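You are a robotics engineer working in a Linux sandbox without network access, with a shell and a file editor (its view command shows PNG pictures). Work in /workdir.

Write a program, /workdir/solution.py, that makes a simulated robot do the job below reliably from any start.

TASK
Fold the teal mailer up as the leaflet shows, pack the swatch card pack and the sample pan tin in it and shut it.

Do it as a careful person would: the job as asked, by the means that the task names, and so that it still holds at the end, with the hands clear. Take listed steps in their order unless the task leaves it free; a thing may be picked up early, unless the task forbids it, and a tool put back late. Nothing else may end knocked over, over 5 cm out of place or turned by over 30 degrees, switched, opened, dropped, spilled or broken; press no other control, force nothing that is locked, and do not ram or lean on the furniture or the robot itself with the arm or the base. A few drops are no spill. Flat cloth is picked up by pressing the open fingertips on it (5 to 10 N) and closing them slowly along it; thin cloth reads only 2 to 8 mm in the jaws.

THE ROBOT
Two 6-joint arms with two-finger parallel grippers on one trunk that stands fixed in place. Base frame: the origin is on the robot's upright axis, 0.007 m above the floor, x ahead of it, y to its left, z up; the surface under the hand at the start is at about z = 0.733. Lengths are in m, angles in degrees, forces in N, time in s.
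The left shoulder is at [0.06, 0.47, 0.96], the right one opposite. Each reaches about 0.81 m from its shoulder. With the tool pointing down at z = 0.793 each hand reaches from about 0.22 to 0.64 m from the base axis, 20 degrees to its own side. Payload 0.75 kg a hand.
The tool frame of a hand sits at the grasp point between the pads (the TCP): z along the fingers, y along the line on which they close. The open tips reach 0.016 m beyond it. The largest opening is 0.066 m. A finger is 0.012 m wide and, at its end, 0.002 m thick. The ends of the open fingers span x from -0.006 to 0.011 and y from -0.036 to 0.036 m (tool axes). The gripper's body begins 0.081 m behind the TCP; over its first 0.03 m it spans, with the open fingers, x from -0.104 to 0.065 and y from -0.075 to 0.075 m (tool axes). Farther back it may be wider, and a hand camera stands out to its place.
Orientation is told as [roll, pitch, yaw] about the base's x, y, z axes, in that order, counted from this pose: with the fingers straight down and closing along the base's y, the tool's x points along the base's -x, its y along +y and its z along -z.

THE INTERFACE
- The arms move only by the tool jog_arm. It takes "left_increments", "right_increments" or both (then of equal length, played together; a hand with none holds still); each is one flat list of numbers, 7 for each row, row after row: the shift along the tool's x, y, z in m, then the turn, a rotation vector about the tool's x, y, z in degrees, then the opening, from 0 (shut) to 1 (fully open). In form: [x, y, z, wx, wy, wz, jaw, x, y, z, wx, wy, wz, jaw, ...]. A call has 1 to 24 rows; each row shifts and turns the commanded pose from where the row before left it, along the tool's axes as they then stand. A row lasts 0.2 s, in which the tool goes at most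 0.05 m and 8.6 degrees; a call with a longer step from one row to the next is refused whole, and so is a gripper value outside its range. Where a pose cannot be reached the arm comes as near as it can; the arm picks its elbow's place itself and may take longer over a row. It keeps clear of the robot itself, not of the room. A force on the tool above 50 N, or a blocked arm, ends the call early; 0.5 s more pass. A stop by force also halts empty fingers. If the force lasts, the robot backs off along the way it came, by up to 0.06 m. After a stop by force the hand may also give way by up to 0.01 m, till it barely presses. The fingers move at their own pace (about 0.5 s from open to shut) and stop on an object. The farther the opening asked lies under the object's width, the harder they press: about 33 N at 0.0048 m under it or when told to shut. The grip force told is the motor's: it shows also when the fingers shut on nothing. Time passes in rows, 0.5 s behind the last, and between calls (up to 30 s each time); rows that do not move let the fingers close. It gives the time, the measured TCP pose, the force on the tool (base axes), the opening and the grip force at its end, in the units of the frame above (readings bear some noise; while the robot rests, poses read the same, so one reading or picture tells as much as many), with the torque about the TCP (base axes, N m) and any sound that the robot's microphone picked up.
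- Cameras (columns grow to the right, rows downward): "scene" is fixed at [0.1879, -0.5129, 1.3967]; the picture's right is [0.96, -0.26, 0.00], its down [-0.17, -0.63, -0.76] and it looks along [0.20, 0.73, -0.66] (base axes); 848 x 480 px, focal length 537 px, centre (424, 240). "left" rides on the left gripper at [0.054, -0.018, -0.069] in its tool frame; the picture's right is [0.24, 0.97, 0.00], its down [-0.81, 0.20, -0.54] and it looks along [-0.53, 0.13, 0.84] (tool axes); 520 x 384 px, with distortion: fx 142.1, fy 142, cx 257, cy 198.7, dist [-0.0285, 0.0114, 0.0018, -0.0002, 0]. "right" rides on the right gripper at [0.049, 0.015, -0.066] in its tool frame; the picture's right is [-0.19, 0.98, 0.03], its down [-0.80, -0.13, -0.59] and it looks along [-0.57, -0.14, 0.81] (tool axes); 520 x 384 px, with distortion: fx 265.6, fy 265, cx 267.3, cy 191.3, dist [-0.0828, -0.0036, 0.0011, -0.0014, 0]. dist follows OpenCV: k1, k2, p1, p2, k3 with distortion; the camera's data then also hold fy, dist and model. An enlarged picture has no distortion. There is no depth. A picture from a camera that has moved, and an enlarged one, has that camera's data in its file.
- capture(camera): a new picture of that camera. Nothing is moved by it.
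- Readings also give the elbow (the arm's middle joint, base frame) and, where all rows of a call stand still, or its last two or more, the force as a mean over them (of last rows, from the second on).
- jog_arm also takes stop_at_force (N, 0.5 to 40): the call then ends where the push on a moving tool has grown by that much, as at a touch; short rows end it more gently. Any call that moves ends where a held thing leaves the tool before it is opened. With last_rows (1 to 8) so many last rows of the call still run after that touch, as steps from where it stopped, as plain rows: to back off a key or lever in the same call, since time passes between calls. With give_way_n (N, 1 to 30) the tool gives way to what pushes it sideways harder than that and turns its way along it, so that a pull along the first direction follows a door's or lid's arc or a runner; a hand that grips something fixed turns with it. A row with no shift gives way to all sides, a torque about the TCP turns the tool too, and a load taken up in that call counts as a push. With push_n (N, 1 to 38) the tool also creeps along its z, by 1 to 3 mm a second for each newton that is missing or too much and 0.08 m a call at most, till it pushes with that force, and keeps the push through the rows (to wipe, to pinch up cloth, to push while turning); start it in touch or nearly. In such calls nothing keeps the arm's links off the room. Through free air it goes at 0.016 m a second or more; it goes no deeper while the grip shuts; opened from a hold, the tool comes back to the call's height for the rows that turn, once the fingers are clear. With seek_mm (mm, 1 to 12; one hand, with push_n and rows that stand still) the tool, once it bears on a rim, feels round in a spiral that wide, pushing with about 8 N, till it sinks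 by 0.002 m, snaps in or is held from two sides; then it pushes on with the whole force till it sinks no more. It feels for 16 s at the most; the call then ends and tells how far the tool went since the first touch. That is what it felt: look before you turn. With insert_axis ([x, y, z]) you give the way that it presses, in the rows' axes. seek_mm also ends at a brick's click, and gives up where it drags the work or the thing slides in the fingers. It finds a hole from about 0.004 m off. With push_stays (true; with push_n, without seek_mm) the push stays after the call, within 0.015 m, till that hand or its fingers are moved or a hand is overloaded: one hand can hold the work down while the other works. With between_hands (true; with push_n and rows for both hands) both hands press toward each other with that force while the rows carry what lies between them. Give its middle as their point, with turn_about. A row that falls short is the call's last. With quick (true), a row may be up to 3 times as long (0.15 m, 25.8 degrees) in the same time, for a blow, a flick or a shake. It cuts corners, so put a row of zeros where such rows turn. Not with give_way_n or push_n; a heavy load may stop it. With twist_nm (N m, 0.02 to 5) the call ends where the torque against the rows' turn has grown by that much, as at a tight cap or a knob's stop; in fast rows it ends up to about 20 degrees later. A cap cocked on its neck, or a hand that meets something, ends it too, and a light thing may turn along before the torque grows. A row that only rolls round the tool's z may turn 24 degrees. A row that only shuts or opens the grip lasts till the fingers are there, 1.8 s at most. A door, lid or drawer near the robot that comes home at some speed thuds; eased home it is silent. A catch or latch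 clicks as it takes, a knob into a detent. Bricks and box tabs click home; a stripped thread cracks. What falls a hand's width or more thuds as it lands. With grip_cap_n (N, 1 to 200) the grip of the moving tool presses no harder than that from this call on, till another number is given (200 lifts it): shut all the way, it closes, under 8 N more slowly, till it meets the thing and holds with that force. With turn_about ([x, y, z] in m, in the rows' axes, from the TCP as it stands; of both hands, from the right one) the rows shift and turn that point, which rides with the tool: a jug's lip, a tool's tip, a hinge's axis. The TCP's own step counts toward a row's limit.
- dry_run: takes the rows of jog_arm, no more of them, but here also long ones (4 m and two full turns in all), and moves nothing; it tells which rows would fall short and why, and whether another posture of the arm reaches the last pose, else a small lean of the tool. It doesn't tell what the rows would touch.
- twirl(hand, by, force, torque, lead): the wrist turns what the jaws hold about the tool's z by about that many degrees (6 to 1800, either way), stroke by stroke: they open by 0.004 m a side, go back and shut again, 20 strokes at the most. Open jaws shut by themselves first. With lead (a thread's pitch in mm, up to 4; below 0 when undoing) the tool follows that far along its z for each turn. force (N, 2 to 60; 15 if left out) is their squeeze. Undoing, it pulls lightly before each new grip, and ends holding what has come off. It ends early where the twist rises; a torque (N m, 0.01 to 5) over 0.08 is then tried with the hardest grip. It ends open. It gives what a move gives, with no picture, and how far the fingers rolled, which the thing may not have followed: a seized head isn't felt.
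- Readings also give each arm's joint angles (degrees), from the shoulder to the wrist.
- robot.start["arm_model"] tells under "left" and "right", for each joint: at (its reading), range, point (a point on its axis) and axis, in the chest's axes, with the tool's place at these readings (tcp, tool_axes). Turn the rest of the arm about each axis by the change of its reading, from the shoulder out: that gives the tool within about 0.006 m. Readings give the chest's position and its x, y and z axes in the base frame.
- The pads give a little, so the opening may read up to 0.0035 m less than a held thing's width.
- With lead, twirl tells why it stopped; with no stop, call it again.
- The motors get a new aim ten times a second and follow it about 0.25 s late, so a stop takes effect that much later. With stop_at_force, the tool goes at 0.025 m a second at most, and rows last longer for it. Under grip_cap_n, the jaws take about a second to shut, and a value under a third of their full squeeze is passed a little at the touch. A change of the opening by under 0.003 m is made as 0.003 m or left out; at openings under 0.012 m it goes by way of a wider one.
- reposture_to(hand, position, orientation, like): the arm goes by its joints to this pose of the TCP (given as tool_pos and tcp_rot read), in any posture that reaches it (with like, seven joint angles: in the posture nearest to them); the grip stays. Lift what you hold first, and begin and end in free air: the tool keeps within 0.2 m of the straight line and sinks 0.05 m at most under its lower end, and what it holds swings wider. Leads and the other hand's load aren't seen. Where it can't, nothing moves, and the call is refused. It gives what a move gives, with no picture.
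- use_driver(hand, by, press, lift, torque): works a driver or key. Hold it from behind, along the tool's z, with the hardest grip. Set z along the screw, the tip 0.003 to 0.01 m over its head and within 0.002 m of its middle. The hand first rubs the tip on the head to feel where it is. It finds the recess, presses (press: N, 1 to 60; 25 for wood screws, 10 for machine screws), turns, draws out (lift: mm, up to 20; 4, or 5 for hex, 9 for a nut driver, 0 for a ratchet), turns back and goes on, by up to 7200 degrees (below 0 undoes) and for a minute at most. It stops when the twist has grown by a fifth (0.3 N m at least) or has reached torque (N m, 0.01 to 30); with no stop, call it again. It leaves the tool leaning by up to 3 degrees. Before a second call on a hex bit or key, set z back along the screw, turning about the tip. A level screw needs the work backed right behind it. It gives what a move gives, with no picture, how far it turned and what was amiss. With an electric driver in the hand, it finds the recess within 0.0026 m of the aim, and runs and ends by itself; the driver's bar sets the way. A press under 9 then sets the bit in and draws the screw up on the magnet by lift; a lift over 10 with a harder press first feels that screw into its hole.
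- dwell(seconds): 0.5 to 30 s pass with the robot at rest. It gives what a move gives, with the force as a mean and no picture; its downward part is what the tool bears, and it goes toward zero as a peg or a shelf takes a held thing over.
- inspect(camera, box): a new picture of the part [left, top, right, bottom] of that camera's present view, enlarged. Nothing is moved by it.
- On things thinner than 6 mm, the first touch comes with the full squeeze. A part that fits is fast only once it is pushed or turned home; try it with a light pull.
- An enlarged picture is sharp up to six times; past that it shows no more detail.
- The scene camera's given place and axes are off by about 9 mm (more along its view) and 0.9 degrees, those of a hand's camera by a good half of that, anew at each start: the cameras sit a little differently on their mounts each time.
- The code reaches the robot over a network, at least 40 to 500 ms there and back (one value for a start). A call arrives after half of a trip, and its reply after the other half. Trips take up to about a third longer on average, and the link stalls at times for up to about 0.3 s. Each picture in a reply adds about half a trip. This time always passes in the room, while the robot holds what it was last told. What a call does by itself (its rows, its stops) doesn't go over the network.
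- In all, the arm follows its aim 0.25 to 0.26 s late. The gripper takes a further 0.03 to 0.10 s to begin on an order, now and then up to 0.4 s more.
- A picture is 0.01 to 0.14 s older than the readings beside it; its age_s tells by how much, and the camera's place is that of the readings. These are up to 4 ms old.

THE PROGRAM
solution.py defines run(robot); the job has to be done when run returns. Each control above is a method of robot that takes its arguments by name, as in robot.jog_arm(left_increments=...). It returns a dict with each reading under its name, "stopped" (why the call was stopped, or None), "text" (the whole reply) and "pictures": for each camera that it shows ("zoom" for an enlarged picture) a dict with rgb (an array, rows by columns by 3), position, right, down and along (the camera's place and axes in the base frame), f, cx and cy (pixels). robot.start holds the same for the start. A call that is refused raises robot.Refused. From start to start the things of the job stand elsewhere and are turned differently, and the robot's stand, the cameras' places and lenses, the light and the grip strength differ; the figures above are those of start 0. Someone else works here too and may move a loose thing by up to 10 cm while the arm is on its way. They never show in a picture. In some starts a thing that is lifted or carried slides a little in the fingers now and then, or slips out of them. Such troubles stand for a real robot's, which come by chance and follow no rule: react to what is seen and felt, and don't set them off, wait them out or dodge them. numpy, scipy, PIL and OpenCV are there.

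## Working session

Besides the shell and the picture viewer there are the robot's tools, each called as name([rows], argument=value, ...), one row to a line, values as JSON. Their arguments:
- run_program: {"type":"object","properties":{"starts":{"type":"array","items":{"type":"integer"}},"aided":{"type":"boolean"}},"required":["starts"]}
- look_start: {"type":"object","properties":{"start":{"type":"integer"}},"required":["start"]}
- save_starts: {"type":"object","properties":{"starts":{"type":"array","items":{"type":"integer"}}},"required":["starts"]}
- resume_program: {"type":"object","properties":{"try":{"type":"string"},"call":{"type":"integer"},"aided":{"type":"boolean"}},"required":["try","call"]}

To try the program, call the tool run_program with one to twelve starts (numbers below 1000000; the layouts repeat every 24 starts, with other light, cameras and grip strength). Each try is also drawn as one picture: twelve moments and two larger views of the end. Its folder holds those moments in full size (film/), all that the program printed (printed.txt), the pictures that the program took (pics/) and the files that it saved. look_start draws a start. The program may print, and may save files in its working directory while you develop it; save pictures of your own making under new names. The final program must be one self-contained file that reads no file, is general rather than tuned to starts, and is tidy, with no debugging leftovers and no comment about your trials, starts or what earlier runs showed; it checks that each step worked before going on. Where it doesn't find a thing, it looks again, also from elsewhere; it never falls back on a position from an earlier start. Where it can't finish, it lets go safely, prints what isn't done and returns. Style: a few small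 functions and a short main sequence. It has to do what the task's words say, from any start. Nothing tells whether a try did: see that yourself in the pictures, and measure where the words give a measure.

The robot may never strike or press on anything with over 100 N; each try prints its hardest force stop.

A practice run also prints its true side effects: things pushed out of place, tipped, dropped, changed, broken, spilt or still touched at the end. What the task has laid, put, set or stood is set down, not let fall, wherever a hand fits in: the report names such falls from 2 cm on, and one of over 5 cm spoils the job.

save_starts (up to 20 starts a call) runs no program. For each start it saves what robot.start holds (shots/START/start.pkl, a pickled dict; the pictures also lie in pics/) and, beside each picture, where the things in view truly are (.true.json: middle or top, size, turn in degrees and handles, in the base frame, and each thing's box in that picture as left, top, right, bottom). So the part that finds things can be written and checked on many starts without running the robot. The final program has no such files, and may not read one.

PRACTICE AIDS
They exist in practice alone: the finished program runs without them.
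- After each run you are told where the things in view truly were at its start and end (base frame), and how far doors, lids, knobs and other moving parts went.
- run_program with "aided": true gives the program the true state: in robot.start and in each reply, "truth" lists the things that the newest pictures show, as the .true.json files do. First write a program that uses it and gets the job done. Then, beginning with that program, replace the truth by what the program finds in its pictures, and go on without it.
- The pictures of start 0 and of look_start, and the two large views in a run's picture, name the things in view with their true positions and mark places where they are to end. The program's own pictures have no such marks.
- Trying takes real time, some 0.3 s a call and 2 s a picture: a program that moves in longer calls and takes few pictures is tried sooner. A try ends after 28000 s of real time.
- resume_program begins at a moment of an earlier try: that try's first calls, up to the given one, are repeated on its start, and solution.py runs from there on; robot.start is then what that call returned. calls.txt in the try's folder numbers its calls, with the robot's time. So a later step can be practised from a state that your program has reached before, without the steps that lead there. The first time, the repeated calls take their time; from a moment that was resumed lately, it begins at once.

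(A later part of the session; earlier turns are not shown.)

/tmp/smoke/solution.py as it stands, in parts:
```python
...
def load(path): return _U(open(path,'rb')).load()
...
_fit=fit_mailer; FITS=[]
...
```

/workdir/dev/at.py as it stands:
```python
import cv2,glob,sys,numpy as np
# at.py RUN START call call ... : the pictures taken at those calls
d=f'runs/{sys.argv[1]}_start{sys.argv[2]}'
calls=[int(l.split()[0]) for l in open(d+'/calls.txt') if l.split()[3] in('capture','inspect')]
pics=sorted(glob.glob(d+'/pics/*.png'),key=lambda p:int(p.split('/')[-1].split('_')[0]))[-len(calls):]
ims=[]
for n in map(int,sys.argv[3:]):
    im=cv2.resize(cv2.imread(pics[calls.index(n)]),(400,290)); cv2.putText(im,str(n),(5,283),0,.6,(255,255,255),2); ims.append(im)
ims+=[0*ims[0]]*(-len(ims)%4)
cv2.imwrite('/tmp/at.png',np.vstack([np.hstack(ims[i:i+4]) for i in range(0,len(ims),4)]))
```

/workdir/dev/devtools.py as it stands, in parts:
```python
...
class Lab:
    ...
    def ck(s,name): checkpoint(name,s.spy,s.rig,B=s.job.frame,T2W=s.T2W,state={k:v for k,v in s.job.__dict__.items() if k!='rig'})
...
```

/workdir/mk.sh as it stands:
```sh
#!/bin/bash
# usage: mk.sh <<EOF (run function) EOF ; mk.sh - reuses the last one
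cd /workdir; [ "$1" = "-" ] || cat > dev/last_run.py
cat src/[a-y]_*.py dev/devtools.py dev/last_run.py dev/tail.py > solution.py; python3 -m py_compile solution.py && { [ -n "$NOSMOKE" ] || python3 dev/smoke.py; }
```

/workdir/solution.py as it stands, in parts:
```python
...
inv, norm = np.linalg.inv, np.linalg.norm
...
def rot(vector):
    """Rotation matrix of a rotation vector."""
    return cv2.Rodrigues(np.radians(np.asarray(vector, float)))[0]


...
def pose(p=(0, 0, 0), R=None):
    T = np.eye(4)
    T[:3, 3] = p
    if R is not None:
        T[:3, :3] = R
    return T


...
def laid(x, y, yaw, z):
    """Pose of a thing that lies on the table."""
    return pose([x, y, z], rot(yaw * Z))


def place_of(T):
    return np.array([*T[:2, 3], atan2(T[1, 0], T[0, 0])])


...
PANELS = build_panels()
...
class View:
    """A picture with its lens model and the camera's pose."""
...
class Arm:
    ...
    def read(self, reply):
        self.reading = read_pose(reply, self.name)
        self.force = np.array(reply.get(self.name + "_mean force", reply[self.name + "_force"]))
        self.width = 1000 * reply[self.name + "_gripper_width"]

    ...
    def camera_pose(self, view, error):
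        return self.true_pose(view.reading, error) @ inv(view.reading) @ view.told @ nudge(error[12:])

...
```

```bash
cd /workdir && python dev/at.py 100 360003 555 580 593 621 634 677 707 735; sed -n 640,1000p solution.py
```

```text
        while first < count:
            rows = {self.arms[s].name + "_increments":
                    [v for k in range(first, min(count, first + 24)) for v in self.arms[s].row(*path[min(k, len(path) - 1)])]
                    for s, path in paths.items()}
            self.reply = self.robot.jog_arm(**rows, **options)
            self.clicked |= "click" in self.reply["text"]
            for arm in self.arms.values():
                arm.read(self.reply)
            stop = self.reply["stopped"] or "out of reach" in self.reply["text"] and "a pose was out of reach"
            if stop:
                paths = {s: paths.get(s, [(arm.aim, arm.jaw)]) for s, arm in self.arms.items()}
                for arm in self.arms.values():
                    arm.restart()
                if "left the tool" not in stop:
                    raise Trouble(stop)
            first += int(re.search(r"row (\d+)", stop)[1]) if stop else 24

    def move(self, goals, jaws=None, step=18.0, turn=5.0, **options):
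        """Takes hands through side -> pose or list of poses, in step with each other."""
        jaws = jaws or {}
        goals = {**{s: self.arms[s].aim for s in jaws}, **goals}
        routes = {s: [self.arms[s].aim, *np.reshape(g, (-1, 4, 4))] for s, g in goals.items()}
        paths = {s: [] for s in routes}
        for k in range(1, max(map(len, routes.values()))):
            legs = {s: (r[min(k - 1, len(r) - 1)], r[min(k, len(r) - 1)]) for s, r in routes.items()}
            count = 1 + int(max(max(norm((B - A)[:3, 3]) / step, norm(rotvec(A[:3, :3].T @ B[:3, :3])) / turn)
                                for A, B in legs.values()))
            for s, (A, B) in legs.items():
                paths[s] += [(blend(A, B, (i + 1) / count), jaws.get(s, self.arms[s].jaw)) for i in range(count)]
        return self.play(paths, **options)

    def travel(self, side, goal, jaw, via=None):
        """Takes a hand through free air by its joints, so that it can turn far without meeting their ends.

        It does most of its rolling at the pose via."""
        arm = self.arms[side]
        stops = [arm.joints(arm.aim), arm.joints(goal)]
        if via is not None:
            middle = arm.joints(via)
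            stops[1:1] = [np.r_[middle[:5], np.clip(q[5] + (q[3] - middle[3]) * cos((q[4] + middle[4]) / 2), -165, 165)] for q in stops]
        steps = np.vstack([np.linspace(a, b, 2 + int(abs(b - a).max() / 4))[1:] for a, b in zip(stops, stops[1:])])
        self.move({side: [arm.true_pose(forward(side, q), arm.error) for q in steps] + [goal] * 2}, {side: jaw}, step=25, turn=6.5)
        arm.trim(0.6)

    def settle(self, side, goal, within=1.3):
        """Goes to a pose in free air, and comes at it anew while the soft joints fall short of it."""
        arm = self.arms[side]
        self.move({side: [goal] * 2})
        for gain in (0.8, 0.6, 0.5, 0.4):
            if arm.lag() < within:
                break
            arm.trim(gain)
            short = arm.true_pose(forward(side, arm.joints(goal) - np.copysign(0.25, arm.way)), arm.error)
            self.move({side: [short, short, blend(short, goal, 0.5), goal, goal]})

    def touch(self, side, goal, depth=0.0):
        """Lowers the hand to goal and up to 12 mm on, till it sinks no more; leaves it aimed depth mm under that touch."""
        arm = self.arms[side]
        self.move({side: goal}, step=4)
        for _ in range(6):
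            before = arm.now()[2, 3]
            self.move({side: pose(-2 * Z) @ arm.aim})
            if before - arm.now()[2, 3] < 0.4 and (arm.now() - arm.aim)[2, 3] > 3 and arm.force[2] > 6:
                break
        touched = arm.now()
        self.move({side: pose((touched[2, 3] - depth - arm.aim[2, 3]) * Z) @ arm.aim})
        return touched

    def withdraw(self, side):
        """Lets go of what a hand pinches, draws it back and parks it."""
        arm = self.arms[side]
        with suppress(Trouble):
            self.move({side: [arm.now()] * 3}, {side: min(arm.width + 20, OPEN) if arm.width > 1 else 0}, grip_cap_n=200)
            if arm.aim[2, 3] < 930:
                self.move({side: pose(40 * Z) @ arm.aim @ pose(-60 * Z)}, step=10)
        self.travel(side, parked(side), OPEN)

    def look(self, side, points=()):
        """A picture from a hand's camera, enlarged to these points if any are given."""
        arm = self.arms[side]
        uv, seen = arm.lens.pixels(carry(inv(arm.now() @ arm.mount @ nudge(arm.error[12:])), np.reshape(points, (-1, 3))))
        if not seen.any():
            view = arm.lens = View(self.robot.capture(camera=arm.name)["pictures"][arm.name])
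        else:
            box = [int(v) for v in (*np.maximum(uv[seen].min(0) - 12, 0), *np.minimum(uv[seen].max(0) + 12, arm.lens.size))]
            view = View(self.robot.inspect(camera=arm.name, box=box)["pictures"]["zoom"])
        view.side, view.reading = side, arm.reading
        view.pose = arm.camera_pose(view, arm.error)
        return view

    def look_from_scene(self):
        view = View(self.robot.capture(camera="scene")["pictures"]["scene"])
        view.side, view.pose = 0, view.told @ nudge(self.scene_error)
        return view

    def overview(self, table, sides, offset):
        """Pictures of the whole table from the scene camera and from raised hands, offset mm farther apart."""
        for s in sides:
            self.travel(s, parked(s), OPEN)
        views = [self.look_from_scene()]
        for pitch in (-20, 2, 25):
            self.move({s: [pose([330, -s * (230 + offset), table + 300], rot(pitch * Y) @ DOWN)] * 3 for s in sides}, step=25)
            views += [self.look(s) for s in sides]
        self.move({s: parked(s) for s in sides}, step=25)
        return views

    def calibrate(self, sightings, blank):
        """Fits the errors of arms and cameras to [(view, pose of the blank in it, covariance)]; gives the blank's pose."""
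        floor = np.diag([0.4, 0.4, 0.4, 0.1, 0.1, 0.1]) ** 2
        weights = [np.linalg.cholesky(inv(cov + floor * abs(view.side))).T for view, _, cov in sightings]
        spread = np.r_[100, 100, 15, 20, 9, 9, 15, 0.9, 0.9, 0.9, ERROR_SPREAD, ERROR_SPREAD]

        def unpack(v):
            return blank @ nudge([*v[:3], 0, 0, v[3]]), v[4:10], {1: v[10:28], -1: v[28:]}

        def misfit(v):
            placed, scene_error, errors = unpack(v)
            parts = [v / spread]
            for (view, seen, _), weight in zip(sightings, weights):
                s = view.side
                camera = self.arms[s].camera_pose(view, errors[s]) if s else view.told @ nudge(scene_error)
                off = seen @ inv(placed) @ camera
                parts.append(weight @ np.r_[off[:3, 3], rotvec(off[:3, :3])])
            return np.concatenate(parts)

        first = np.r_[np.zeros(4), self.scene_error, self.arms[1].error, self.arms[-1].error]
        result = least_squares(misfit, first, x_scale=spread, loss="soft_l1", f_scale=3, max_nfev=15)
        placed, self.scene_error, errors = unpack(result.x)
        for s, arm in self.arms.items():
            q = arm.joints(arm.aim)
            arm.error = errors[s]
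            arm.aim = arm.true_pose(forward(s, q), arm.error)
        return placed


def tool(z, y):
    """Orientation with the fingers along z, closing along y as nearly as may be."""
    x = unit(np.cross(y, z))
    return np.c_[x, np.cross(unit(z), x), unit(z)]


@cache
def hand_boxes(jaw):
    """Boxes round the fingers from their tips up, the rail, the cameras and the wrist; and points all over them."""
    boxes = np.array([[(x0, -y, z0), (x1, y, z1)] for x0, x1, y, z0, z1 in (
        (-5, 9, jaw / 2 + 7, 0, 16), (-12, 13, jaw / 2 + 15, -18, 0), (-20, 18, jaw / 2 + 23, -36, -18), (-27, 27, jaw / 2 + 26, -74, -36),
        (-20, 20, 75, -105, -74), (20, 63, 30, -100, -73), (-116, 20, 25, -139, -90), (-35, 35, 35, -220, -135))])
    return boxes, np.array([point for low, high in boxes for point in product(*np.linspace(low, high, 3).T)])


def slack(side, T, jaw=OPEN):
    """How far (mm or degrees) a hand at this pose is from the ends of the joints, the arm's foot and the platform."""
    q, points = inverse(side, T), carry(T, hand_boxes(jaw)[1])
    return min(67 - q[1], q[2] - 22, 170 - max(abs(q[2:])), q[4] - 10, 122 - q[4],
               norm((points - shoulder(side))[:, :2], axis=1).min() - 95, (points[:, ::2] - [177, 837]).max(1).min())


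def parked(side):
    return pose([300, -400 * side, 1010], DOWN)


def in_reach(side, T):
    """The pose, drawn toward the hand's parking place as far as its arm needs."""
    way = (parked(side) - T)[:3, 3] * [1, 1, 0]
    return max((pose(u * way) @ T for u in np.arange(0, 0.8, 0.03)), key=lambda T: min(slack(side, T), 2))


def survey(rig):
    """Finds the flat blank and calibrates both arms and the cameras on it."""
    def sight(view, doubt):
        fit = fit_blank(view, blank, doubt)
        return [(view, *fit)] if fit else []

    views = [View(picture) for picture in rig.robot.start["pictures"].values()]
    for offset in (0, 80, None):
        blank = search_mailer(views, {}, product(range(260, 570, 40), range(-320, 330, 40), range(0, 360, 15)), TABLE)
        sightings = []
        for s in (1, -1):
            rig.travel(-s, parked(-s), OPEN)
            middle = carry(blank, [0, 40, 0])
            spot = np.array([np.clip(middle[0], 340, 420), -s * max(-s * middle[1], -30), middle[2]])
            for dx, dy, height, roll, pitch, yaw in ((0, 60, 190, 0, 0, 0), (30, 40, 120, 40, 0, 0), (0, 0, 100, 15, -25, 40),
                                                     (-30, 0, 90, 35, 0, 90), (40, 80, 110, -10, 15, 130), (50, 20, 100, 10, 20, 50)):
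                R = rot(s * roll * X) @ rot(pitch * Y) @ rot(s * yaw * Z) @ DOWN
                rig.travel(s, in_reach(s, pose(spot + [dx, -s * dy, 0] - height * R[:, 2], R)), OPEN)
                sightings += sight(rig.look(s), 10)
            rig.travel(s, parked(s), OPEN)
            blank = rig.calibrate(sightings, blank)
        if all(sum(view.side == s for view, *_ in sightings) > 3 for s in (1, -1)):
            return rig.calibrate(sightings + sight(rig.look_from_scene(), 3), blank)
        if offset is None:
            raise Trouble("the flat mailer wasn't found")
        views = rig.overview(TABLE, (1, -1), offset)


# ---------------------------------------------------------------- hand poses at the mailer

MIRROR = np.diag([-1.0, 1, 1, 1])


def lean(tilt, azimuth=0, roll=0):
    """A right hand that leans from upright toward an azimuth of the mailer; at roll 0 it closes along its lean."""
    return rot(azimuth * Z) @ rot(tilt * Y) @ rot(roll * Z) @ tool(-Z, -X)


def tip(point, R, finger=0.0):
    """Tool pose that puts the fingertip which lies at this y of the tool on a point."""
    return pose(point, R) @ pose([-2.6, -finger, -16])


def sweep(first, last, step=8):
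    return np.linspace(first, last, 2 + int(abs(last - first) / step))


ASIDE = tip([240, -10, 110], lean(10))


class Job:
    """The robot and what is known of the mailer. Poses are given for the right hand and mirrored for the left."""

    def __init__(self, rig, frame):
        self.rig, self.frame = rig, frame
        self.angles = {name: 0.0 for name in PANELS}
        self.play = {"base": 0, "lid": 4}  # by how many degrees each crease may shift unbidden
        self.items = []
        self.origin = None  # where a hand took the thing that it carries
        self.holder, self.way_out = 0, []  # the side of the hand that holds the mailer, and its way off it

    def world(self, s, poses):
        poses = np.reshape(poses, (-1, 4, 4))
        return self.frame @ (poses if s > 0 else MIRROR @ poses @ np.diag([1, -1, 1, 1]))

    def local(self, s, T):
        T = inv(self.frame) @ T
        return T if s > 0 else MIRROR @ T @ np.diag([1, -1, 1, 1])

    def go(self, s, poses, jaw=None, **options):
        return self.rig.move({s: self.world(s, poses)}, None if jaw is None else {s: jaw}, **options)

    def follow(self, s, keys, step):
        """Goes through (pose, jaw) pairs, opening or closing the jaws along the way."""
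        arm = self.rig.arms[s]
        route, path = [(arm.aim, arm.jaw)] + [(self.world(s, T)[0], jaw) for T, jaw in keys], []
        for (A, a), (B, b) in zip(route, route[1:]):
            count = 1 + int(max(norm((B - A)[:3, 3]), abs(b - a), 1.5 * norm(rotvec(A[:3, :3].T @ B[:3, :3]))) / step)
            path += [(blend(A, B, u), a + u * (b - a)) for u in np.arange(1, count + 1) / count]
        self.rig.play({s: path})

    def travel(self, s, T, jaw):
        """Goes to a pose in free air, round by the hand's own side."""
        step = inv(self.hand(s)) @ T
        if norm(step[:3, 3]) < 60 and norm(rotvec(step[:3, :3])) < 20:
            return self.go(s, T, jaw)
        self.rig.travel(s, self.world(s, T)[0], jaw, self.world(s, ASIDE)[0])

    def settle(self, s, T):
        self.rig.settle(s, self.world(s, T)[0])

    def hand(self, s):
        return self.local(s, self.rig.arms[s].now())

    def shift(self, s, *offsets, **options):
        """Moves the hand through offsets from where it is aimed."""
        here = self.local(s, self.rig.arms[s].aim)
        return self.go(s, [pose(offset) @ here for offset in offsets], **options)

    def grip(self, s, jaw, **options):
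        self.rig.move({s: [self.rig.arms[s].aim] * 3}, {s: jaw}, **options)
        return self.rig.arms[s].width

    def press(self, s, T, depth, jaw=0, above=50):
        """Comes down on a pose and presses depth mm beyond the touch. Gives how far above the pose it touched."""
        self.travel(s, pose(above * Z) @ T, jaw)
        self.settle(s, pose(7 * Z) @ T)
        return (self.local(s, self.rig.touch(s, self.world(s, T)[0], depth)) - T)[2, 3]

    def locate(self, view, outcomes=({},), unsure=False):
        """Takes the mailer's place and angles from a picture, and tells whether they fit it.

        Each of the outcomes tells how the creases that were worked on may stand now."""
        def fit(changes):
            doubts = {**self.play, **{name: 5 * self.play.get(name, 4) for name in (PANELS if unsure else changes)}}
            return fit_mailer(view, self.frame, {**self.angles, **changes}, {name: by for name, by in doubts.items() if by})

        self.play = {**{name: 4 for changes in outcomes for name in changes}, **self.play}
        frame, angles, share = max(map(fit, outcomes), key=lambda result: result[2])
        if share > 0.72:
            self.frame, self.angles = frame, angles
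        return share > 0.72

    def look_round(self, sides=(1, -1), offset=0):
        """Seeks the mailer and the things to pack all over the table. Gives the pictures."""
        views = self.rig.overview(self.frame[2, 3], sides, offset)
        guesses = place_of(self.frame) + list(product(range(-120, 121, 30), range(-120, 121, 30), range(-45, 46, 15)))
        self.frame = search_mailer(views, self.angles, guesses, self.frame[2, 3])
        self.items = find_items(views, self.frame[2, 3])
        return views

    def look(self, s, *outcomes, unsure=False, lower=0):
        """Locates the mailer from above a hand's side, or from so many degrees lower."""
        arm, outcomes = self.rig.arms[s], outcomes or [{}]
        self.angles.update(outcomes[0])
        upmost = arm.mount[:3, :3] @ [0, -arm.lens.lens["cy"] / arm.lens.lens["f"], 1]
        for attempt, (eye, tilt) in enumerate((([190, -25, 280], 43), ([130, -35, 310], 30), ([240, -35, 260], 48))):
            if attempt:
                self.look_round([s], 40 * attempt)
            R = lean(tilt + lower) @ rot(max(18 - atan2(upmost[0], upmost[2]), 0) * Y)
            T = self.world(s, pose(rot(lower * Y) @ eye, R) @ pose([-52, 0, 68]))[0]
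            self.travel(s, self.local(s, in_reach(s, T)), OPEN)
            if self.locate(self.rig.look(s, cloud(self.frame, self.angles)), outcomes, unsure or attempt > 1):
                return
        raise Trouble("the mailer isn't seen as it should be")

    def wait(self, seconds):
        self.rig.robot.dwell(seconds=seconds)


def insist(job, step, *arguments):
    """Does a step, and again while it tells that it hasn't worked."""
    if not any(step(job, *arguments) for _ in range(3)):
        raise Trouble("the step '%s' didn't work" % step.__name__.replace("_", " "))


def lift_edge(job, s, hinge, length):
    """Presses a fingertip against the cut edge of a flat side flap, bends the flap up by it and holds it there."""
    def at(turn, beyond=-1.0, force=9.0):
        out = cos(turn) * X + sin(turn) * Z
        push = -force * (out + hinge[1] / 250 * Y)
        give = push / 1.4 + swing * (swing @ push)
        return tip(hinge + (length + beyond) * out + give, lean(15), -OPEN / 2)

    swing = np.cross(Z, hinge + length * X - job.local(s, pose(shoulder(s)))[:3, 3]) / 420  # the way the arm gives most
    floor = job.press(s, at(0, 4, 0), 2, OPEN)
    job.go(s, [pose((floor - 2) * Z) @ at(0, 0, 0), pose((floor - 1.5) * Z) @ at(0)], step=2)
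    job.go(s, pose((floor + 3) * Z) @ at(0), step=0.3)
    job.go(s, [at(turn) for turn in sweep(10, 45)], step=3)
    job.wait(10)


# ---------------------------------------------------------------- the front and back walls

END = {"front": -1, "back": 1}


def ear_grip(wall, angle, ear, slant, flip):
    """The hand's pose with a wall's ear between its fingers, which slant in from the ear's top corner."""
    R = tool([-cos(slant), -END[wall] * sin(slant), 0], flip * Z)
    name = wall + " ear", 1
    return panel_poses({wall: angle, name: ear})[name] @ tip([98, END[wall] * 90, CARD / 2], R)


def lift_ear(job, s, wall):
    """Bends a flat ear up by its edge, so that a finger fits under it."""
    lift_edge(job, s, np.array([80, END[wall] * 76, CARD / 2]), 47)
    job.shift(s, [15, 0, 3], [28, 0, 7], step=4)
    job.look(s, {(wall + " ear", s): 20})


def start_wall(job, s, wall):
    """Lifts a wall's ear off the table, pinches it and raises the wall by it."""
    def grip(a, ear):
```

View /tmp/at.png

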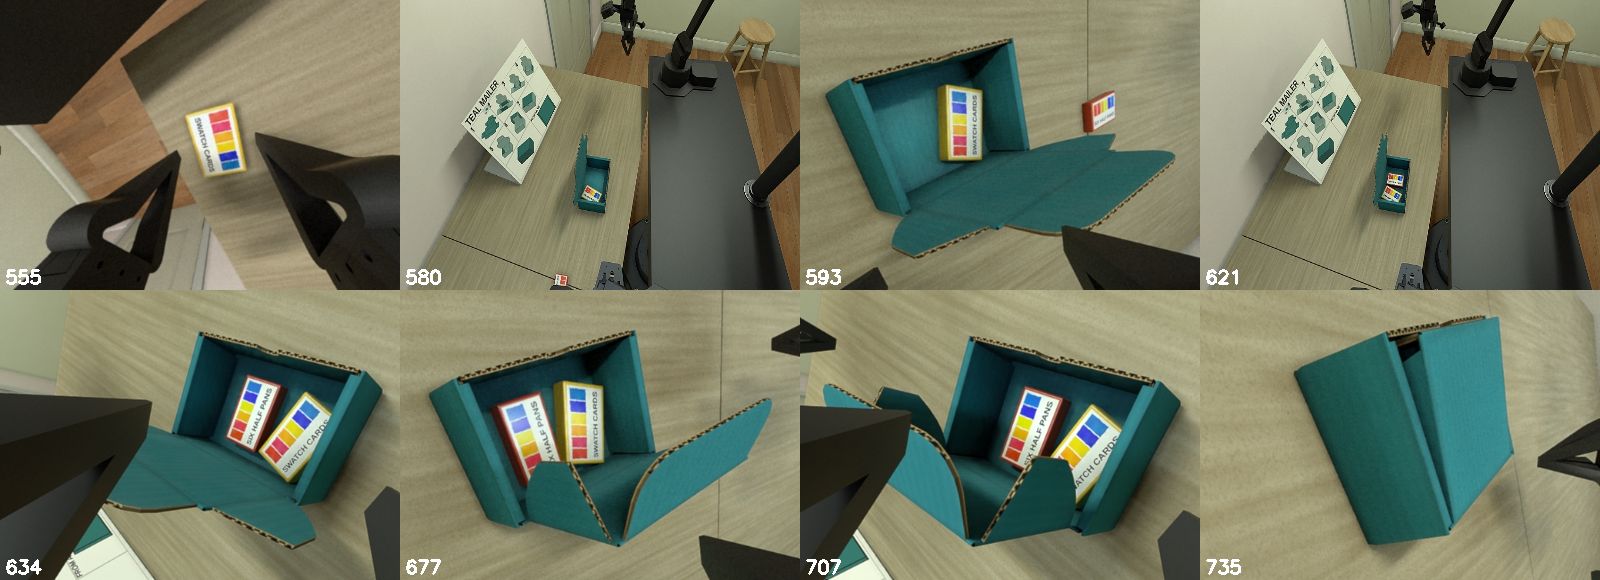

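```bash
cd /workdir && cat dev/t_final2.py; cat dev/devtools.py; cat src/l_holds.py; cat dev/last_run.py
```

```text
exec(open('/workdir/dev/env.py').read())
for d,r in pickle.load(open('dev/final.pkl','rb')):
    lens,P,side=r['views'][0]; v=View(lens); v.pose=P; F,A=r['prior']; D={**r['loose'],'lid':4,'tuck':4}
    a=_fit(v,F,{**A,'lid':91,'tuck':88},D); b=_fit(v,F,{**A,'lid':65,'tuck':75},{**D,'lid':20,'tuck':20})
    print(d[5:],*['q%.2f lid %.0f tuck %.0f |'%(x[2],x[1]['lid'],x[1]['tuck']) for x in(a,b)])
import pickle, os, time, json
np.set_printoptions(precision=1,suppress=True,linewidth=200)
SHORT={'front wall':'front','back wall':'back','lid':'lid','tuck flap':'tuck'}
for _n,_s in(('right',1),('left',-1)):
    for _a,_b in(('front ear','front ear'),('back ear','back ear'),('lid wing','wing'),('outer wall','outer'),('wall top','top'),('inner wall','inner')): SHORT[_n+' '+_a]=(_b,_s)
def nm(k): return k if isinstance(k,str) else ('R' if k[1]>0 else 'L')+{'front ear':'fe','back ear':'be'}.get(k[0],k[0][:3])
class Spy:
    def __init__(s,robot):
        s._r=robot; s.start=robot.start; s.Refused=robot.Refused; s.truth={}; s.n=0; s.t=0; s.fresh=set(); s._note(robot.start)
    def _note(s,r):
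        s.t=r.get('t',s.t)
        if r.get('truth'):
            s.fresh=set()
            for t in r['truth']:
                k=t['name'].replace('teal mailer ',''); k=SHORT.get(k,k); s.truth[k]=t; s.fresh.add(k)
    def __getattr__(s,name):
        def f(**k):
            if s.n==BUDGET and not MOCK: s.n+=1; raise RuntimeError('budget')
            r=getattr(s._r,name)(**k); s.n+=1; s._note(r)
            if name=='jog_arm':
                x=[l for l in r['text'].split('\n') if not l.startswith(('left_','right_','chest','t:')) and 'allow' not in l and 'stops so far' not in l]
                if x:
                    if 'left the tool' not in x[0] or any(f.name in('pick','put_in','move_aside') for f in __import__('traceback').extract_stack()): step_note('  !!',s.n,' | '.join(x).replace('approached as far as the arm can','').replace('(1 is at the shoulder)','')[:170])
            return r
        return f
    def angles(s): return ' '.join(f"{nm(k)}={t['now']:.0f}{'' if k in s.fresh else '?'}" for k,t in sorted(s.truth.items(),key=lambda a:nm(a[0])) if 'now' in t and abs(t['now'])>.5)
    def changes(s):
        old=s.__dict__.setdefault('shown',{}); out=[]
        for k,t in sorted(s.truth.items(),key=lambda a:nm(a[0])):
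            if 'now' in t and abs(t['now']-old.get(k,0))>1.2: old[k]=t['now']; out.append(f"{nm(k)}={t['now']:.0f}")
        return ' '.join(out)
    def box(s):
        t=s.truth['teal mailer']; return pose(1000*np.array(t['centre'])-1.5*Z,rot(t['yaw']*Z))
class _P(pickle.Pickler):
    def persistent_id(s,o): return o.__name__ if isinstance(o,type) and globals().get(o.__name__) is o and o.__module__==__name__ else None
class _U(pickle.Unpickler):
    def persistent_load(s,n): return globals()[n]
def dump(o,path):
    with open(path,'wb') as f: _P(f).dump(o)
def load(path): return _U(open(path,'rb')).load()
def checkpoint(name,spy,rig,**kw):
    rig.move({s:a.aim for s,a in rig.arms.items()})
    r=rig.robot; rig.robot=None
    dump((rig,spy.n,spy.truth,kw),name+'.ck'); rig.robot=r
    step_note('CK',name,spy.n,f't{spy.t:.0f}')
def restore(path,spy):
    rig,spy.n,truth,kw=load('/workdir/runs/'+path+'.ck'); rig.robot=spy; spy.truth={**truth,**spy.truth}
    if type(spy._r).__name__=='Mock': spy._r.mock(rig)
    st=spy.start; first=pickle.load(open('/workdir/shots/%s/start.pkl'%path.split('/')[0].split('start')[1],'rb')); spy.start=first
    new=Rig(spy); spy.start=st
    for a,b in((rig,new),(rig.arms[1],new.arms[1]),(rig.arms[-1],new.arms[-1])):
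        for k,v in b.__dict__.items(): a.__dict__.setdefault(k,v)
    return rig,kw
VERBOSE=False; BUDGET=1150
class Lab:
    def __init__(s,robot,ck=None):
        global TRACE
        s.spy=Spy(robot); s.state=None; s.t0=time.time()
        if ck: s.rig,kw=restore(ck,s.spy); s.__dict__.update(kw)
        else: s.rig=Rig(s.spy); s.B=survey(s.rig)
        s.aided=bool(s.spy.truth)
        if not hasattr(s,'T2W'): s.T2W=s.B@inv(s.spy.box()) if s.aided else None
        s.job=Job(s.rig,s.B); s.job.__dict__.update(s.state or {}); TRACE=s
    def true(s):
        if MOCK or not s.aided: return s.job.frame,dict(s.job.angles)
        return s.T2W@s.spy.box(),{**s.job.angles,**{k:t['now'] for k,t in s.spy.truth.items() if 'now' in t}}
    def item(s,name):
        t=s.spy.truth[name]; l,w,h=1000*np.array(t['size']); return s.T2W@pose(1000*np.array(t['centre'])-h/2*Z,rot((t['yaw']-90)*Z)),(w,l,h)
    def sync(s):
        B,A=s.true(); B[2,3]=s.job.frame[2,3]; s.job.frame=B; s.job.angles=A
    def zoom(s,p=(0,20,50),size=330):
        v=View(s.spy.start['pictures']['scene']) if 'scene' in s.spy.start.get('pictures',{}) else s.rig.look_from_scene()
        v.pose=v.told@nudge(s.rig.scene_error); P=carry(s.job.frame,[p]); uv=v.project(P)[0][0]; r=size/2*537/norm(P[0]-v.pose[:3,3])
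        s.spy.inspect(camera='scene',box=[int(x) for x in(*np.maximum(uv-[r*1.33,r],0),*np.minimum(uv+[r*1.33,r],v.size))])
    def ck(s,name): checkpoint(name,s.spy,s.rig,B=s.job.frame,T2W=s.T2W,state={k:v for k,v in s.job.__dict__.items() if k!='rig'})
    def stages(s,first=None,last=None):
        names=[f.__name__ for f in STAGES]
        for f in STAGES[names.index(first) if first else 0:names.index(last)+1 if last else None]:
            s.ck(f.__name__); f(s.job)
        s.zoom()
TRACE=None; TIP={1:(2.6,0,16),-1:(2.6,0,16)}
_play=Rig.play
def who(n=1):
    import traceback
    return [f'{f.name}:{f.lineno}' for f in traceback.extract_stack() if callable(globals().get(f.name)) and f.name[0]!='_' and f.name not in('who','insist','holding')][-n]
def _traced(rig,paths,**o):
    L=TRACE
    if L: before=L.true(); hands={h:(a.aim,a.jaw) for h,a in rig.arms.items()}
    ok=None
    try: _play(rig,paths,**o)
    except Trouble as e: ok=e
    if L:
        pickle.dump((f'{L.spy.n} {who()}',paths,hands,before,L.true()),open('moves.pkl','ab'))
        B=L.job.frame; D=inv(B)@L.true()[0]; i=lambda v:' '.join(f'{x:.0f}' for x in v); out=f'{L.spy.n}'
        w=who().split(':')[0]
        if w!=L.__dict__.get('last'): out+=' ['+w+']'; L.last=w
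        for h in paths:
            a=rig.arms[h]; f=lambda T:carry(inv(B)@T,TIP[h])
            out+=f" {'RL'[h<0]}({i(f(a.aim))}) e({i(f(a.now())-f(a.aim))}) F({i(a.force@B[:3,:3])}) w{a.width:.0f}"
        if L.aided: out+=f" box({i(D[:3,3])} y{rotvec(D[:3,:3])[2]:.0f} t{L.spy.truth['teal mailer']['tilt']}) "+L.spy.changes()
        print(re.sub(r'-0([ )])',r'0\1',out),*re.findall(r'heard: \w+',rig.reply['text']),file=open('log.txt','a'))
    if ok: raise ok
_fit=fit_mailer; FITS=[]
def fit_mailer(view,frame,angles,doubts):
    if MOCK: return frame,angles,1
    r=_fit(view,frame,angles,doubts)
    if TRACE: FITS.append((*r,frame,dict(angles),doubts))
    return r
_loc=Job.locate
def _locate(job,view,*a,**k):
    L=TRACE; FITS.clear(); ok=_loc(job,view,*a,**k)
    if FITS:
        F,A,q,frame,angles,doubts=max(FITS,key=lambda r:r[2])
        B,T=L.true(); D=place_of(inv(B)@F)
        pickle.dump(dict(n=L.spy.n,views=[(view.lens,view.pose,view.side)],prior=(frame,dict(angles)),loose=doubts,true=(B,T),hands={h:(a.now(),a.width) for h,a in L.rig.arms.items()}),open('looks.pkl','ab'))
        old=L.__dict__.setdefault('told',{}); out=[]
        for k in A:
            if abs(T[k]-old.get(k,0))>2.5 or abs(A[k]-T[k])>4 and k in doubts: out.append(f'{nm(k)}={T[k]:.0f}'+f'({A[k]-T[k]:+.0f})'*int(abs(A[k]-T[k])>2.5)); old[k]=T[k]
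        step_note(L.spy.n,who(2).split(':')[0],'RL'[view.side<0],'q'+'/'.join(f'{100*r[2]:.0f}' for r in FITS),*(['d',D.round().astype(int)] if abs(D).max()>1.5 else []),*out)
    return ok
Job.locate=_locate
_ov=Rig.overview
def _overview(rig,table,sides,offset):
    V=_ov(rig,table,sides,offset); L=TRACE
    if L and not MOCK:
        pickle.dump(dict(n=L.spy.n,views=[(v.lens,v.pose,v.side) for v in V],frame=L.job.frame,angles=dict(L.job.angles),true=L.true(),items=[L.item(n) for n in('swatch card pack','sample pan tin') if n in L.spy.truth]),open('over.pkl','ab'))
    return V
Rig.overview=_overview
_lr=Job.look_round
def _look_round(job,*a,**k):
    V=_lr(job,*a,**k); L=TRACE; i=lambda T:place_of(T).round().astype(int)
    if L: step_note(L.spy.n,who(2).split(':')[0],'round',i(job.frame),'err',i(inv(L.true()[0])@job.frame),*[f'{i(t.pose)}{100*t.match:.0f}' for t in job.items])
    return V
Job.look_round=_look_round
_fh=free_hands
def free_hands(job):
    step_note(TRACE.spy.n,'free_hands',LAST[0]); _fh(job)
LAST=['']
def _ti(s,m): LAST[0]=str(m)[:60]+' @'+' '.join(who(k) for k in(2,1)); Exception.__init__(s,m)
Trouble.__init__=_ti
def step_note(*a):
    t=re.sub(r'\[ ','[',re.sub(' +',' ',' '.join(map(str,a)))); print(t,file=open('steps.txt','a')); note(t)
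Rig.play=_traced
def note(*a): print('#',*a,file=open('log.txt','a'))
MOCK=False
# ---------------------------------------------------------------- holding the mailer for the other hand

def hold_flat(job, s):
    """Holds the mailer down by a flat side panel."""
    T = tip([128, 0, CARD], lean(42, 0, 90))
    let_go(job)
    if job.angles["back"] < 60:
        set_out(job)
    job.holder, job.way_out = s, [pose(3 * Z) @ T, pose(50 * Z) @ T]
    job.press(s, T, 10, 60)
    job.look(-s)
    return norm((job.hand(s) - T)[:3, 3]) < 15


def hold_front(job, s, x=22, slant=38, height=42, entry=88):
    """Pinches the front wall, sets it upright, draws the mailer back if it has strayed and presses it down."""
    def at(angle, up):
        return panel_poses({"front": angle})["front"] @ tip([x, -51.5 - up, CARD / 2], tool([-sin(slant), cos(slant), 0], Z))

    let_go(job)
    job.look(s)
    out = pose(52 * (cos(entry) - cos(job.angles["front"])) * Y)
    way = [at(entry, height + 6)] + [pose(offset) @ at(entry, 77) for offset in ([0, 0, 0], [45, -18, 12], [115, -20, 25])]
    job.travel(s, way[-1], 56)
    job.go(s, [way[2], out @ way[1]])
    job.holder, job.way_out = s, [at(88, height), *way]
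    job.go(s, [out @ way[0], at(88, height)])
    job.settle(s, at(88, height))
    job.grip(s, 0)
    job.frame = laid(*np.clip(place_of(job.frame), *WORKPLACE), job.frame[2, 3])
    job.go(s, [at(88, height), at(88, height - 6)], step=5)
    job.look(-s, {"front": 88})
    return norm((job.hand(s) - at(88, height))[:3, 3]) < 8


def hold_middle(job, s):
    """Pinches the front wall in between the wings."""
    return hold_front(job, s, 10, 8, 36, 76)


def hold_lid(job, s):
    """Pushes the lid half down by the root of its tuck flap, and spreads the fingers over both."""
    job.travel(s, ASIDE, OPEN)
    job.look(-s)
    lid, tuck = min(job.angles["lid"], AJAR), min(job.angles["tuck"], 70)
    T, jaw = straddle(lid, tuck, 16)
    job.travel(s, pose([150, 0, 35]) @ T, jaw)
    job.go(s, [pose(30 * Z) @ T, pose(5 * Z) @ T])
    job.holder, job.way_out = s, [pose(offset) @ straddle(AJAR, 75)[0] for offset in (70 * Z, [150, 0, 70])]
    job.follow(s, [straddle(turn, tuck + 10, 16, -1) for turn in sweep(lid, AJAR)], step=3)
    job.follow(s, [straddle(AJAR, 75, gap=-1)], step=2)
    if lid < AJAR:
        job.look(-s, {"lid": AJAR, "tuck": 73})
    if job.angles["lid"] > 40:
        return True
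    for side in (s, -s):  # a wing has come down on a side wall
        work(job, (hold_middle, side), (fold_wing, -side, 158))
    return False


def let_go(job):
    if s := job.holder:
        job.holder = 0
        job.go(s, job.way_out[0])
        job.grip(s, max(50, job.rig.arms[s].jaw))
        job.go(s, job.way_out[1:])
        job.travel(s, ASIDE, OPEN)


def free_hands(job):
    """Puts back a thing that is being carried and takes both hands off the mailer."""
    for s in (1, -1):
        if holds_item(job, s):
            job.shift(s, max(85 - job.hand(s)[2, 3], 0) * Z, step=8)
            job.rig.travel(s, pose(60 * Z) @ job.origin, 0)
            set_down(job, s, job.origin, 60 * Z)
        if s != job.holder:
            job.rig.withdraw(s)
    let_go(job)


def work(job, hold, *steps):
    """Does steps under a hold, if any; each is (function, arguments...). After a mishap it frees the hands, looks and goes on."""
    steps = list(steps)
    for attempt in range(4):
        try:
            if attempt:
                free_hands(job)
                job.look_round()
                job.look(-hold[1] if hold else 1, unsure=True)
            if hold:
                insist(job, *hold)
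            while steps:
                insist(job, *steps[0])
                del steps[0]
            return let_go(job)
        except Trouble:
            if attempt == 3:
                raise


BUDGET=560
def run(robot):
    L=Lab(robot,'093_start297861/ears'); job=L.job
    work(job, (hold_front, 1), (fold_ear, -1, "back"), (fold_ear, -1, "front"))
    work(job, (hold_front, -1), (fold_ear, 1, "back"), (fold_ear, 1, "front"), (stand_back_wall, 1), (raise_side, 1), (roll_side, 1))
```

```bash
cd /workdir
NOSMOKE=1 ./mk.sh <<'E'
def run(robot):
    L=Lab(robot); L.ck('cal')
E
python dev/calls.py 100 456009 | cut -c1-900 | head -20; cat dev/calls.py
```

```text
2c1c2c2c1c1c4c1c2c2c1c1c1c2R5c10R3c9cc1cc4R4c8cc1cc5R11I@149 9w2I@162 10w6I@180 7R4c11cc1cc1cc5R10I@247 13w3I@265 7w5I@279 9w8I@298 8w7I@315 6I@322 12I@335 4w4I@345 4w4I@355 6I@362 9I@372 4w4I@382 4w4I@392 9I@402 9w8w4I@426 6w35I@469 8I@478 6I@485 11I@497 11w7w4I@522 7w33I@564 8I@573 7R3I@594 15R3I@623 20R3I@657 2R3I@673 4c21R3I@713 6c19R3I@753 12I@766 11w5I@784 8w3I@797 6I@804 9I@814 6w3I@825 7I@833 7I@841 10w5w2I@861 7
import sys,itertools
L=[l.split() for l in open(f'runs/{sys.argv[1]}_start{sys.argv[2]}/calls.txt')]
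out=''
for k,g in itertools.groupby(L,key=lambda l:l[3]):
    g=list(g); out+={'jog_arm':f'{len(g)}','capture':'c'*len(g),'inspect':f'I@{g[0][0]} ','dwell':'w'}[k]
print(out.replace('c1cc1cc1cc','R'))
```

run_program(starts=[360003,456009], aided=true)

```text
start 360003: the program ran to its end; ended at 96 s after 32 calls; force stops 0; side effects: none; picture: runs/101_start360003/film.png
truly, at the start (base frame, m): teal mailer middle [0.466, -0.159, 0.736], turned -10.0 degrees; swatch card pack middle [0.287, -0.469, 0.744], turned -18.0 degrees; teal mailer inside top [0.467, -0.155, 0.738], turned -10.0 degrees; sample pan tin middle [0.455, 0.205, 0.743], turned -174.0 degrees; teal mailer left lid wing middle [0.402, 0.014, 0.736], turned to 0.0 degrees (shut 90.0, open 0.0); teal mailer left back ear middle [0.379, -0.064, 0.736], turned to 0.0 degrees (shut 90.0, open 0.0); teal mailer lid middle [0.494, -0.002, 0.736], turned to -0.0 degrees (shut 90.0, open 0.0); teal mailer left wall top middle [0.323, -0.134, 0.736], turned to -0.0 degrees (shut 90.0, open 0.0); teal mailer tuck flap middle [0.507, 0.072, 0.736], turned to -0.0 degrees (shut 90.0, open 0.0); teal mailer back wall middle [0.48, -0.08, 0.736], turned to -0.0 degrees (shut 90.0, open 0.0); teal mailer left outer wall middle [0.355, -0.14, 0.736], turned to -0.0 degrees (shut 90.0, open 0.0); teal mailer left inner wall middle [0.292, -0.129, 0.736], turned to -0.0 degrees (shut 90.0, open 0.0); teal mailer front wall middle [0.452, -0.238, 0.736], turned to 0.0 degrees (shut 90.0, open 0.0); teal mailer right lid wing middle [0.585, -0.018, 0.736], turned to 0.0 degrees (shut 90.0, open 0.0); teal mailer left front ear middle [0.351, -0.219, 0.736], turned to -0.0 degrees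 (shut 90.0, open 0.0); teal mailer right back ear middle [0.581, -0.099, 0.736], turned to 0.0 degrees (shut 90.0, open 0.0)
truly, at the end (base frame, m): teal mailer middle [0.466, -0.159, 0.736], turned -10.0 degrees; swatch card pack middle [0.287, -0.469, 0.744], turned -18.0 degrees; teal mailer inside top [0.467, -0.155, 0.738], turned -10.0 degrees; sample pan tin middle [0.455, 0.205, 0.743], turned -174.0 degrees; teal mailer left front ear middle [0.351, -0.219, 0.736], turned to -0.0 degrees (shut 90.0, open 0.0); teal mailer front wall middle [0.452, -0.238, 0.736], turned to 0.0 degrees (shut 90.0, open 0.0); teal mailer left outer wall middle [0.355, -0.14, 0.736], turned to -0.0 degrees (shut 90.0, open 0.0); teal mailer left wall top middle [0.323, -0.134, 0.736], turned to -0.0 degrees (shut 90.0, open 0.0); teal mailer left inner wall middle [0.292, -0.129, 0.736], turned to -0.0 degrees (shut 90.0, open 0.0); teal mailer right front ear middle [0.553, -0.255, 0.736], turned to -0.0 degrees (shut 90.0, open 0.0); teal mailer left back ear middle [0.379, -0.064, 0.736], turned to 0.0 degrees (shut 90.0, open 0.0); teal mailer right outer wall middle [0.577, -0.179, 0.736], turned to -0.0 degrees (shut 90.0, open 0.0)
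truly, parts that move: teal mailer left lid wing turns from 90 (shut) to 0 (open) degrees: 0 at the start, 0 to 0 on the way, 0 at the end; teal mailer left back ear turns from 90 (shut) to 0 (open) degrees: 0 at the start, 0 to 0 on the way, 0 at the end; teal mailer lid turns from 90 (shut) to 0 (open) degrees: -0 at the start, -0 to -0 on the way, -0 at the end; teal mailer left wall top turns from 90 (shut) to 0 (open) degrees: -0 at the start, -0 to -0 on the way, -0 at the end; teal mailer tuck flap turns from 90 (shut) to 0 (open) degrees: -0 at the start, -0 to -0 on the way, -0 at the end; teal mailer back wall turns from 90 (shut) to 0 (open) degrees: -0 at the start, -0 to -0 on the way, -0 at the end; teal mailer left outer wall turns from 90 (shut) to 0 (open) degrees: -0 at the start, -0 to -0 on the way, -0 at the end; teal mailer left inner wall turns from 90 (shut) to 0 (open) degrees: -0 at the start, -0 to -0 on the way, -0 at the end

start 456009: the program ran to its end; ended at 93 s after 35 calls; force stops 0; side effects: none; picture: runs/101_start456009/film.png
truly, at the start (base frame, m): teal mailer middle [0.313, 0.028, 0.74], turned -107.0 degrees; swatch card pack middle [0.209, -0.367, 0.747], turned 87.0 degrees; teal mailer inside top [0.317, 0.027, 0.742], turned -107.0 degrees; sample pan tin middle [0.442, 0.247, 0.749], turned -177.0 degrees; teal mailer left wall top middle [0.354, 0.167, 0.74], turned to -0.0 degrees (shut 90.0, open 0.0); teal mailer left inner wall middle [0.364, 0.197, 0.74], turned to -0.0 degrees (shut 90.0, open 0.0); teal mailer left outer wall middle [0.345, 0.136, 0.74], turned to -0.0 degrees (shut 90.0, open 0.0); teal mailer left back ear middle [0.418, 0.103, 0.74], turned to 0.0 degrees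 (shut 90.0, open 0.0); teal mailer left front ear middle [0.267, 0.149, 0.74], turned to -0.0 degrees (shut 90.0, open 0.0); teal mailer left lid wing middle [0.493, 0.071, 0.74], turned to 0.0 degrees (shut 90.0, open 0.0); teal mailer back wall middle [0.39, 0.005, 0.74], turned to -0.0 degrees (shut 90.0, open 0.0); teal mailer right back ear middle [0.359, -0.093, 0.74], turned to 0.0 degrees (shut 90.0, open 0.0); teal mailer right wall top middle [0.271, -0.111, 0.74], turned to -0.0 degrees (shut 90.0, open 0.0); teal mailer right outer wall middle [0.281, -0.08, 0.74], turned to -0.0 degrees (shut 90.0, open 0.0); teal mailer right inner wall middle [0.262, -0.141, 0.74], turned to -0.0 degrees (shut 90.0, open 0.0); teal mailer front wall middle [0.236, 0.051, 0.74], turned to 0.0 degrees (shut 90.0, open 0.0)
truly, at the end (base frame, m): teal mailer middle [0.313, 0.028, 0.74], turned -107.0 degrees; swatch card pack middle [0.209, -0.367, 0.747], turned 87.0 degrees; teal mailer inside top [0.317, 0.027, 0.742], turned -107.0 degrees; sample pan tin middle [0.442, 0.247, 0.749], turned -177.0 degrees; teal mailer left inner wall middle [0.364, 0.197, 0.74], turned to -0.0 degrees (shut 90.0, open 0.0); teal mailer left wall top middle [0.354, 0.167, 0.74], turned to -0.0 degrees (shut 90.0, open 0.0); teal mailer left front ear middle [0.267, 0.149, 0.74], turned to -0.0 degrees (shut 90.0, open 0.0); teal mailer right inner wall middle [0.262, -0.141, 0.74], turned to -0.0 degrees (shut 90.0, open 0.0); teal mailer left outer wall middle [0.345, 0.136, 0.74], turned to -0.0 degrees (shut 90.0, open 0.0); teal mailer right wall top middle [0.271, -0.111, 0.74], turned to -0.0 degrees (shut 90.0, open 0.0); teal mailer right back ear middle [0.359, -0.093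, 0.74], turned to 0.0 degrees (shut 90.0, open 0.0); teal mailer left back ear middle [0.418, 0.103, 0.74], turned to 0.0 degrees (shut 90.0, open 0.0); teal mailer right outer wall middle [0.281, -0.08, 0.74], turned to -0.0 degrees (shut 90.0, open 0.0); teal mailer right lid wing middle [0.439, -0.107, 0.74], turned to 0.0 degrees (shut 90.0, open 0.0); teal mailer front wall middle [0.236, 0.051, 0.74], turned to 0.0 degrees (shut 90.0, open 0.0)
truly, parts that move: teal mailer left wall top turns from 90 (shut) to 0 (open) degrees: -0 at the start, -0 to -0 on the way, -0 at the end; teal mailer left inner wall turns from 90 (shut) to 0 (open) degrees: -0 at the start, -0 to -0 on the way, -0 at the end; teal mailer left outer wall turns from 90 (shut) to 0 (open) degrees: -0 at the start, -0 to -0 on the way, -0 at the end; teal mailer left back ear turns from 90 (shut) to 0 (open) degrees: 0 at the start, 0 to 0 on the way, 0 at the end; teal mailer left front ear turns from 90 (shut) to 0 (open) degrees: -0 at the start, -0 to -0 on the way, -0 at the end; teal mailer left lid wing turns from 90 (shut) to 0 (open) degrees: 0 at the start, 0 to 0 on the way, 0 at the end; teal mailer back wall turns from 90 (shut) to 0 (open) degrees: -0 at the start, -0 to -0 on the way, -0 at the end; teal mailer right back ear turns from 90 (shut) to 0 (open) degrees: 0 at the start, 0 to 0 on the way, 0 at the end
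```

save_starts(starts=[360003,456009])

```text
shots/360003: start.pkl, pics/000_scene.true.json, pics/000_right.true.json, pics/000_left.true.json
shots/456009: start.pkl, pics/000_scene.true.json, pics/000_right.true.json, pics/000_left.true.json
```

```bash
cd /workdir && cp final_100.py solution.py && cat dev/env.py; cat runs/100_start360003/pics/798_zoom.json | tr -d '\n ' | cut -c1-600; echo; cat > dev/t_f7.py <<'E'
exec(open('/workdir/dev/env.py').read())
rig,n,truth,kw=load('/workdir/runs/101_start360003/cal.ck')
def view(path,s):
    p=json.load(open(path+'.json')); p['rgb']=cv2.imread(path+'.png')[...,::-1]
    v=View(p); a=rig.arms[s]; v.side=s; v.reading=v.told@inv(a.mount); v.pose=a.camera_pose(v,a.error); return v
v=view('runs/100_start360003/pics/798_zoom',1)
F=kw['T2W']@pose([390,4,736-1.5],rot(-88*Z)); F[2,3]=kw['B'][2,3]
A={k:89. for k in PANELS}; A['base']=0; A.update(lid=91,tuck=88)
play={k:4 for k in PANELS}; play['base']=0
import itertools
for back in (89,86):
  for d in ((0,0,0),(0,4,0),(0,-4,0),(2,2,2)):
    out=''
    for ch in ({},{'lid':80,'tuck':97}):
        D={**play,**{k:20 for k in ch}}
        f,a,q=_fit(v,F@laid(*d,0),{**A,'back':back,**ch},{k:b for k,b in D.items() if b})
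        out+=f" | q{q:.2f} back {a['back']:.0f} lid {a['lid']:.0f} tuck {a['tuck']:.0f} front {a['front']:.0f} d{place_of(inv(F)@f)}"
    print(back,d,out)
E
python dev/t_f7.py; grep -n "play" src/*.py | cut -c1-170
```

```text
import glob
for _f in sorted(glob.glob('/workdir/src/[a-y]_*.py'))+['/workdir/dev/devtools.py','/workdir/dev/coll.py']: exec(compile(open(_f).read(),_f,'exec'))
B0=pose([385,0,742],rot(-90*Z))
def at(p,R,tip=(2.6,0,16),B=B0): return B@pose(p,R)@pose(-np.array(tip,float))
{"position":[0.3725,-0.2938,0.906],"right":[0.2921,0.3484,0.8907],"down":[0.8188,-0.5723,-0.0447],"along":[0.4941,0.7424,-0.4525],"f":553.7,"cx":321.7,"cy":441.4,"age_s":0.069}

89 (0, 0, 0)  | q0.83 back 90 lid 88 tuck 88 front 89 d[-0.9 -0.5 -0.4] | q0.83 back 90 lid 85 tuck 97 front 89 d[-1.3 -0.5 -0.4]
89 (0, 4, 0)  | q0.83 back 90 lid 88 tuck 88 front 89 d[-0.9 -0.5 -0.4] | q0.83 back 90 lid 85 tuck 97 front 89 d[-1.3 -0.5 -0.4]
89 (0, -4, 0)  | q0.83 back 90 lid 88 tuck 88 front 89 d[-0.9 -0.5 -0.4] | q0.85 back 90 lid 83 tuck 97 front 89 d[-1.3 -0.5 -0.4]
89 (2, 2, 2)  | q0.83 back 90 lid 88 tuck 88 front 89 d[-0.9 -0.5 -0.4] | q0.83 back 90 lid 85 tuck 97 front 89 d[-1.4 -0.6 -0.4]
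86 (0, 0, 0)  | q0.83 back 90 lid 87 tuck 88 front 89 d[-0.9 -0.5 -0.4] | q0.86 back 90 lid 83 tuck 99 front 89 d[-1.6 -0.5 -0.4]
86 (0, 4, 0)  | q0.83 back 90 lid 87 tuck 88 front 89 d[-0.9 -0.5 -0.4] | q0.86 back 90 lid 83 tuck 99 front 89 d[-1.6 -0.6 -0.4]
86 (0, -4, 0)  | q0.83 back 90 lid 87 tuck 88 front 89 d[-0.9 -0.5 -0.4] | q0.87 back 90 lid 83 tuck 99 front 89 d[-1.6 -0.5 -0.4]
86 (2, 2, 2)  | q0.83 back 90 lid 87 tuck 88 front 89 d[-0.9 -0.5 -0.4] | q0.87 back 90 lid 83 tuck 99 front 89 d[-1.6 -0.5 -0.4]
src/d_robot.py:86:    def play(self, paths, **options):
src/d_robot.py:118:        return self.play(paths, **options)
src/e_moves.py:29:        self.play = {"base": 0, "lid": 4}  # by how many degrees each crease may shift unbidden
src/e_moves.py:52:        self.rig.play({s: path})
src/e_moves.py:87:            doubts = {**self.play, **{name: 5 * self.play.get(name, 4) for name in (PANELS if unsure else changes)}}
src/e_moves.py:90:        self.play = {**{name: 4 for changes in outcomes for name in changes}, **self.play}
src/g_sides.py:138:        del job.play[name, s]
src/g_sides.py:139:    job.play.update(front=1.5, back=1.5)
src/k_place.py:83:    """Takes the mailer through poses by the fingertips in its slot, making up for their play as the pictures show it."""
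```

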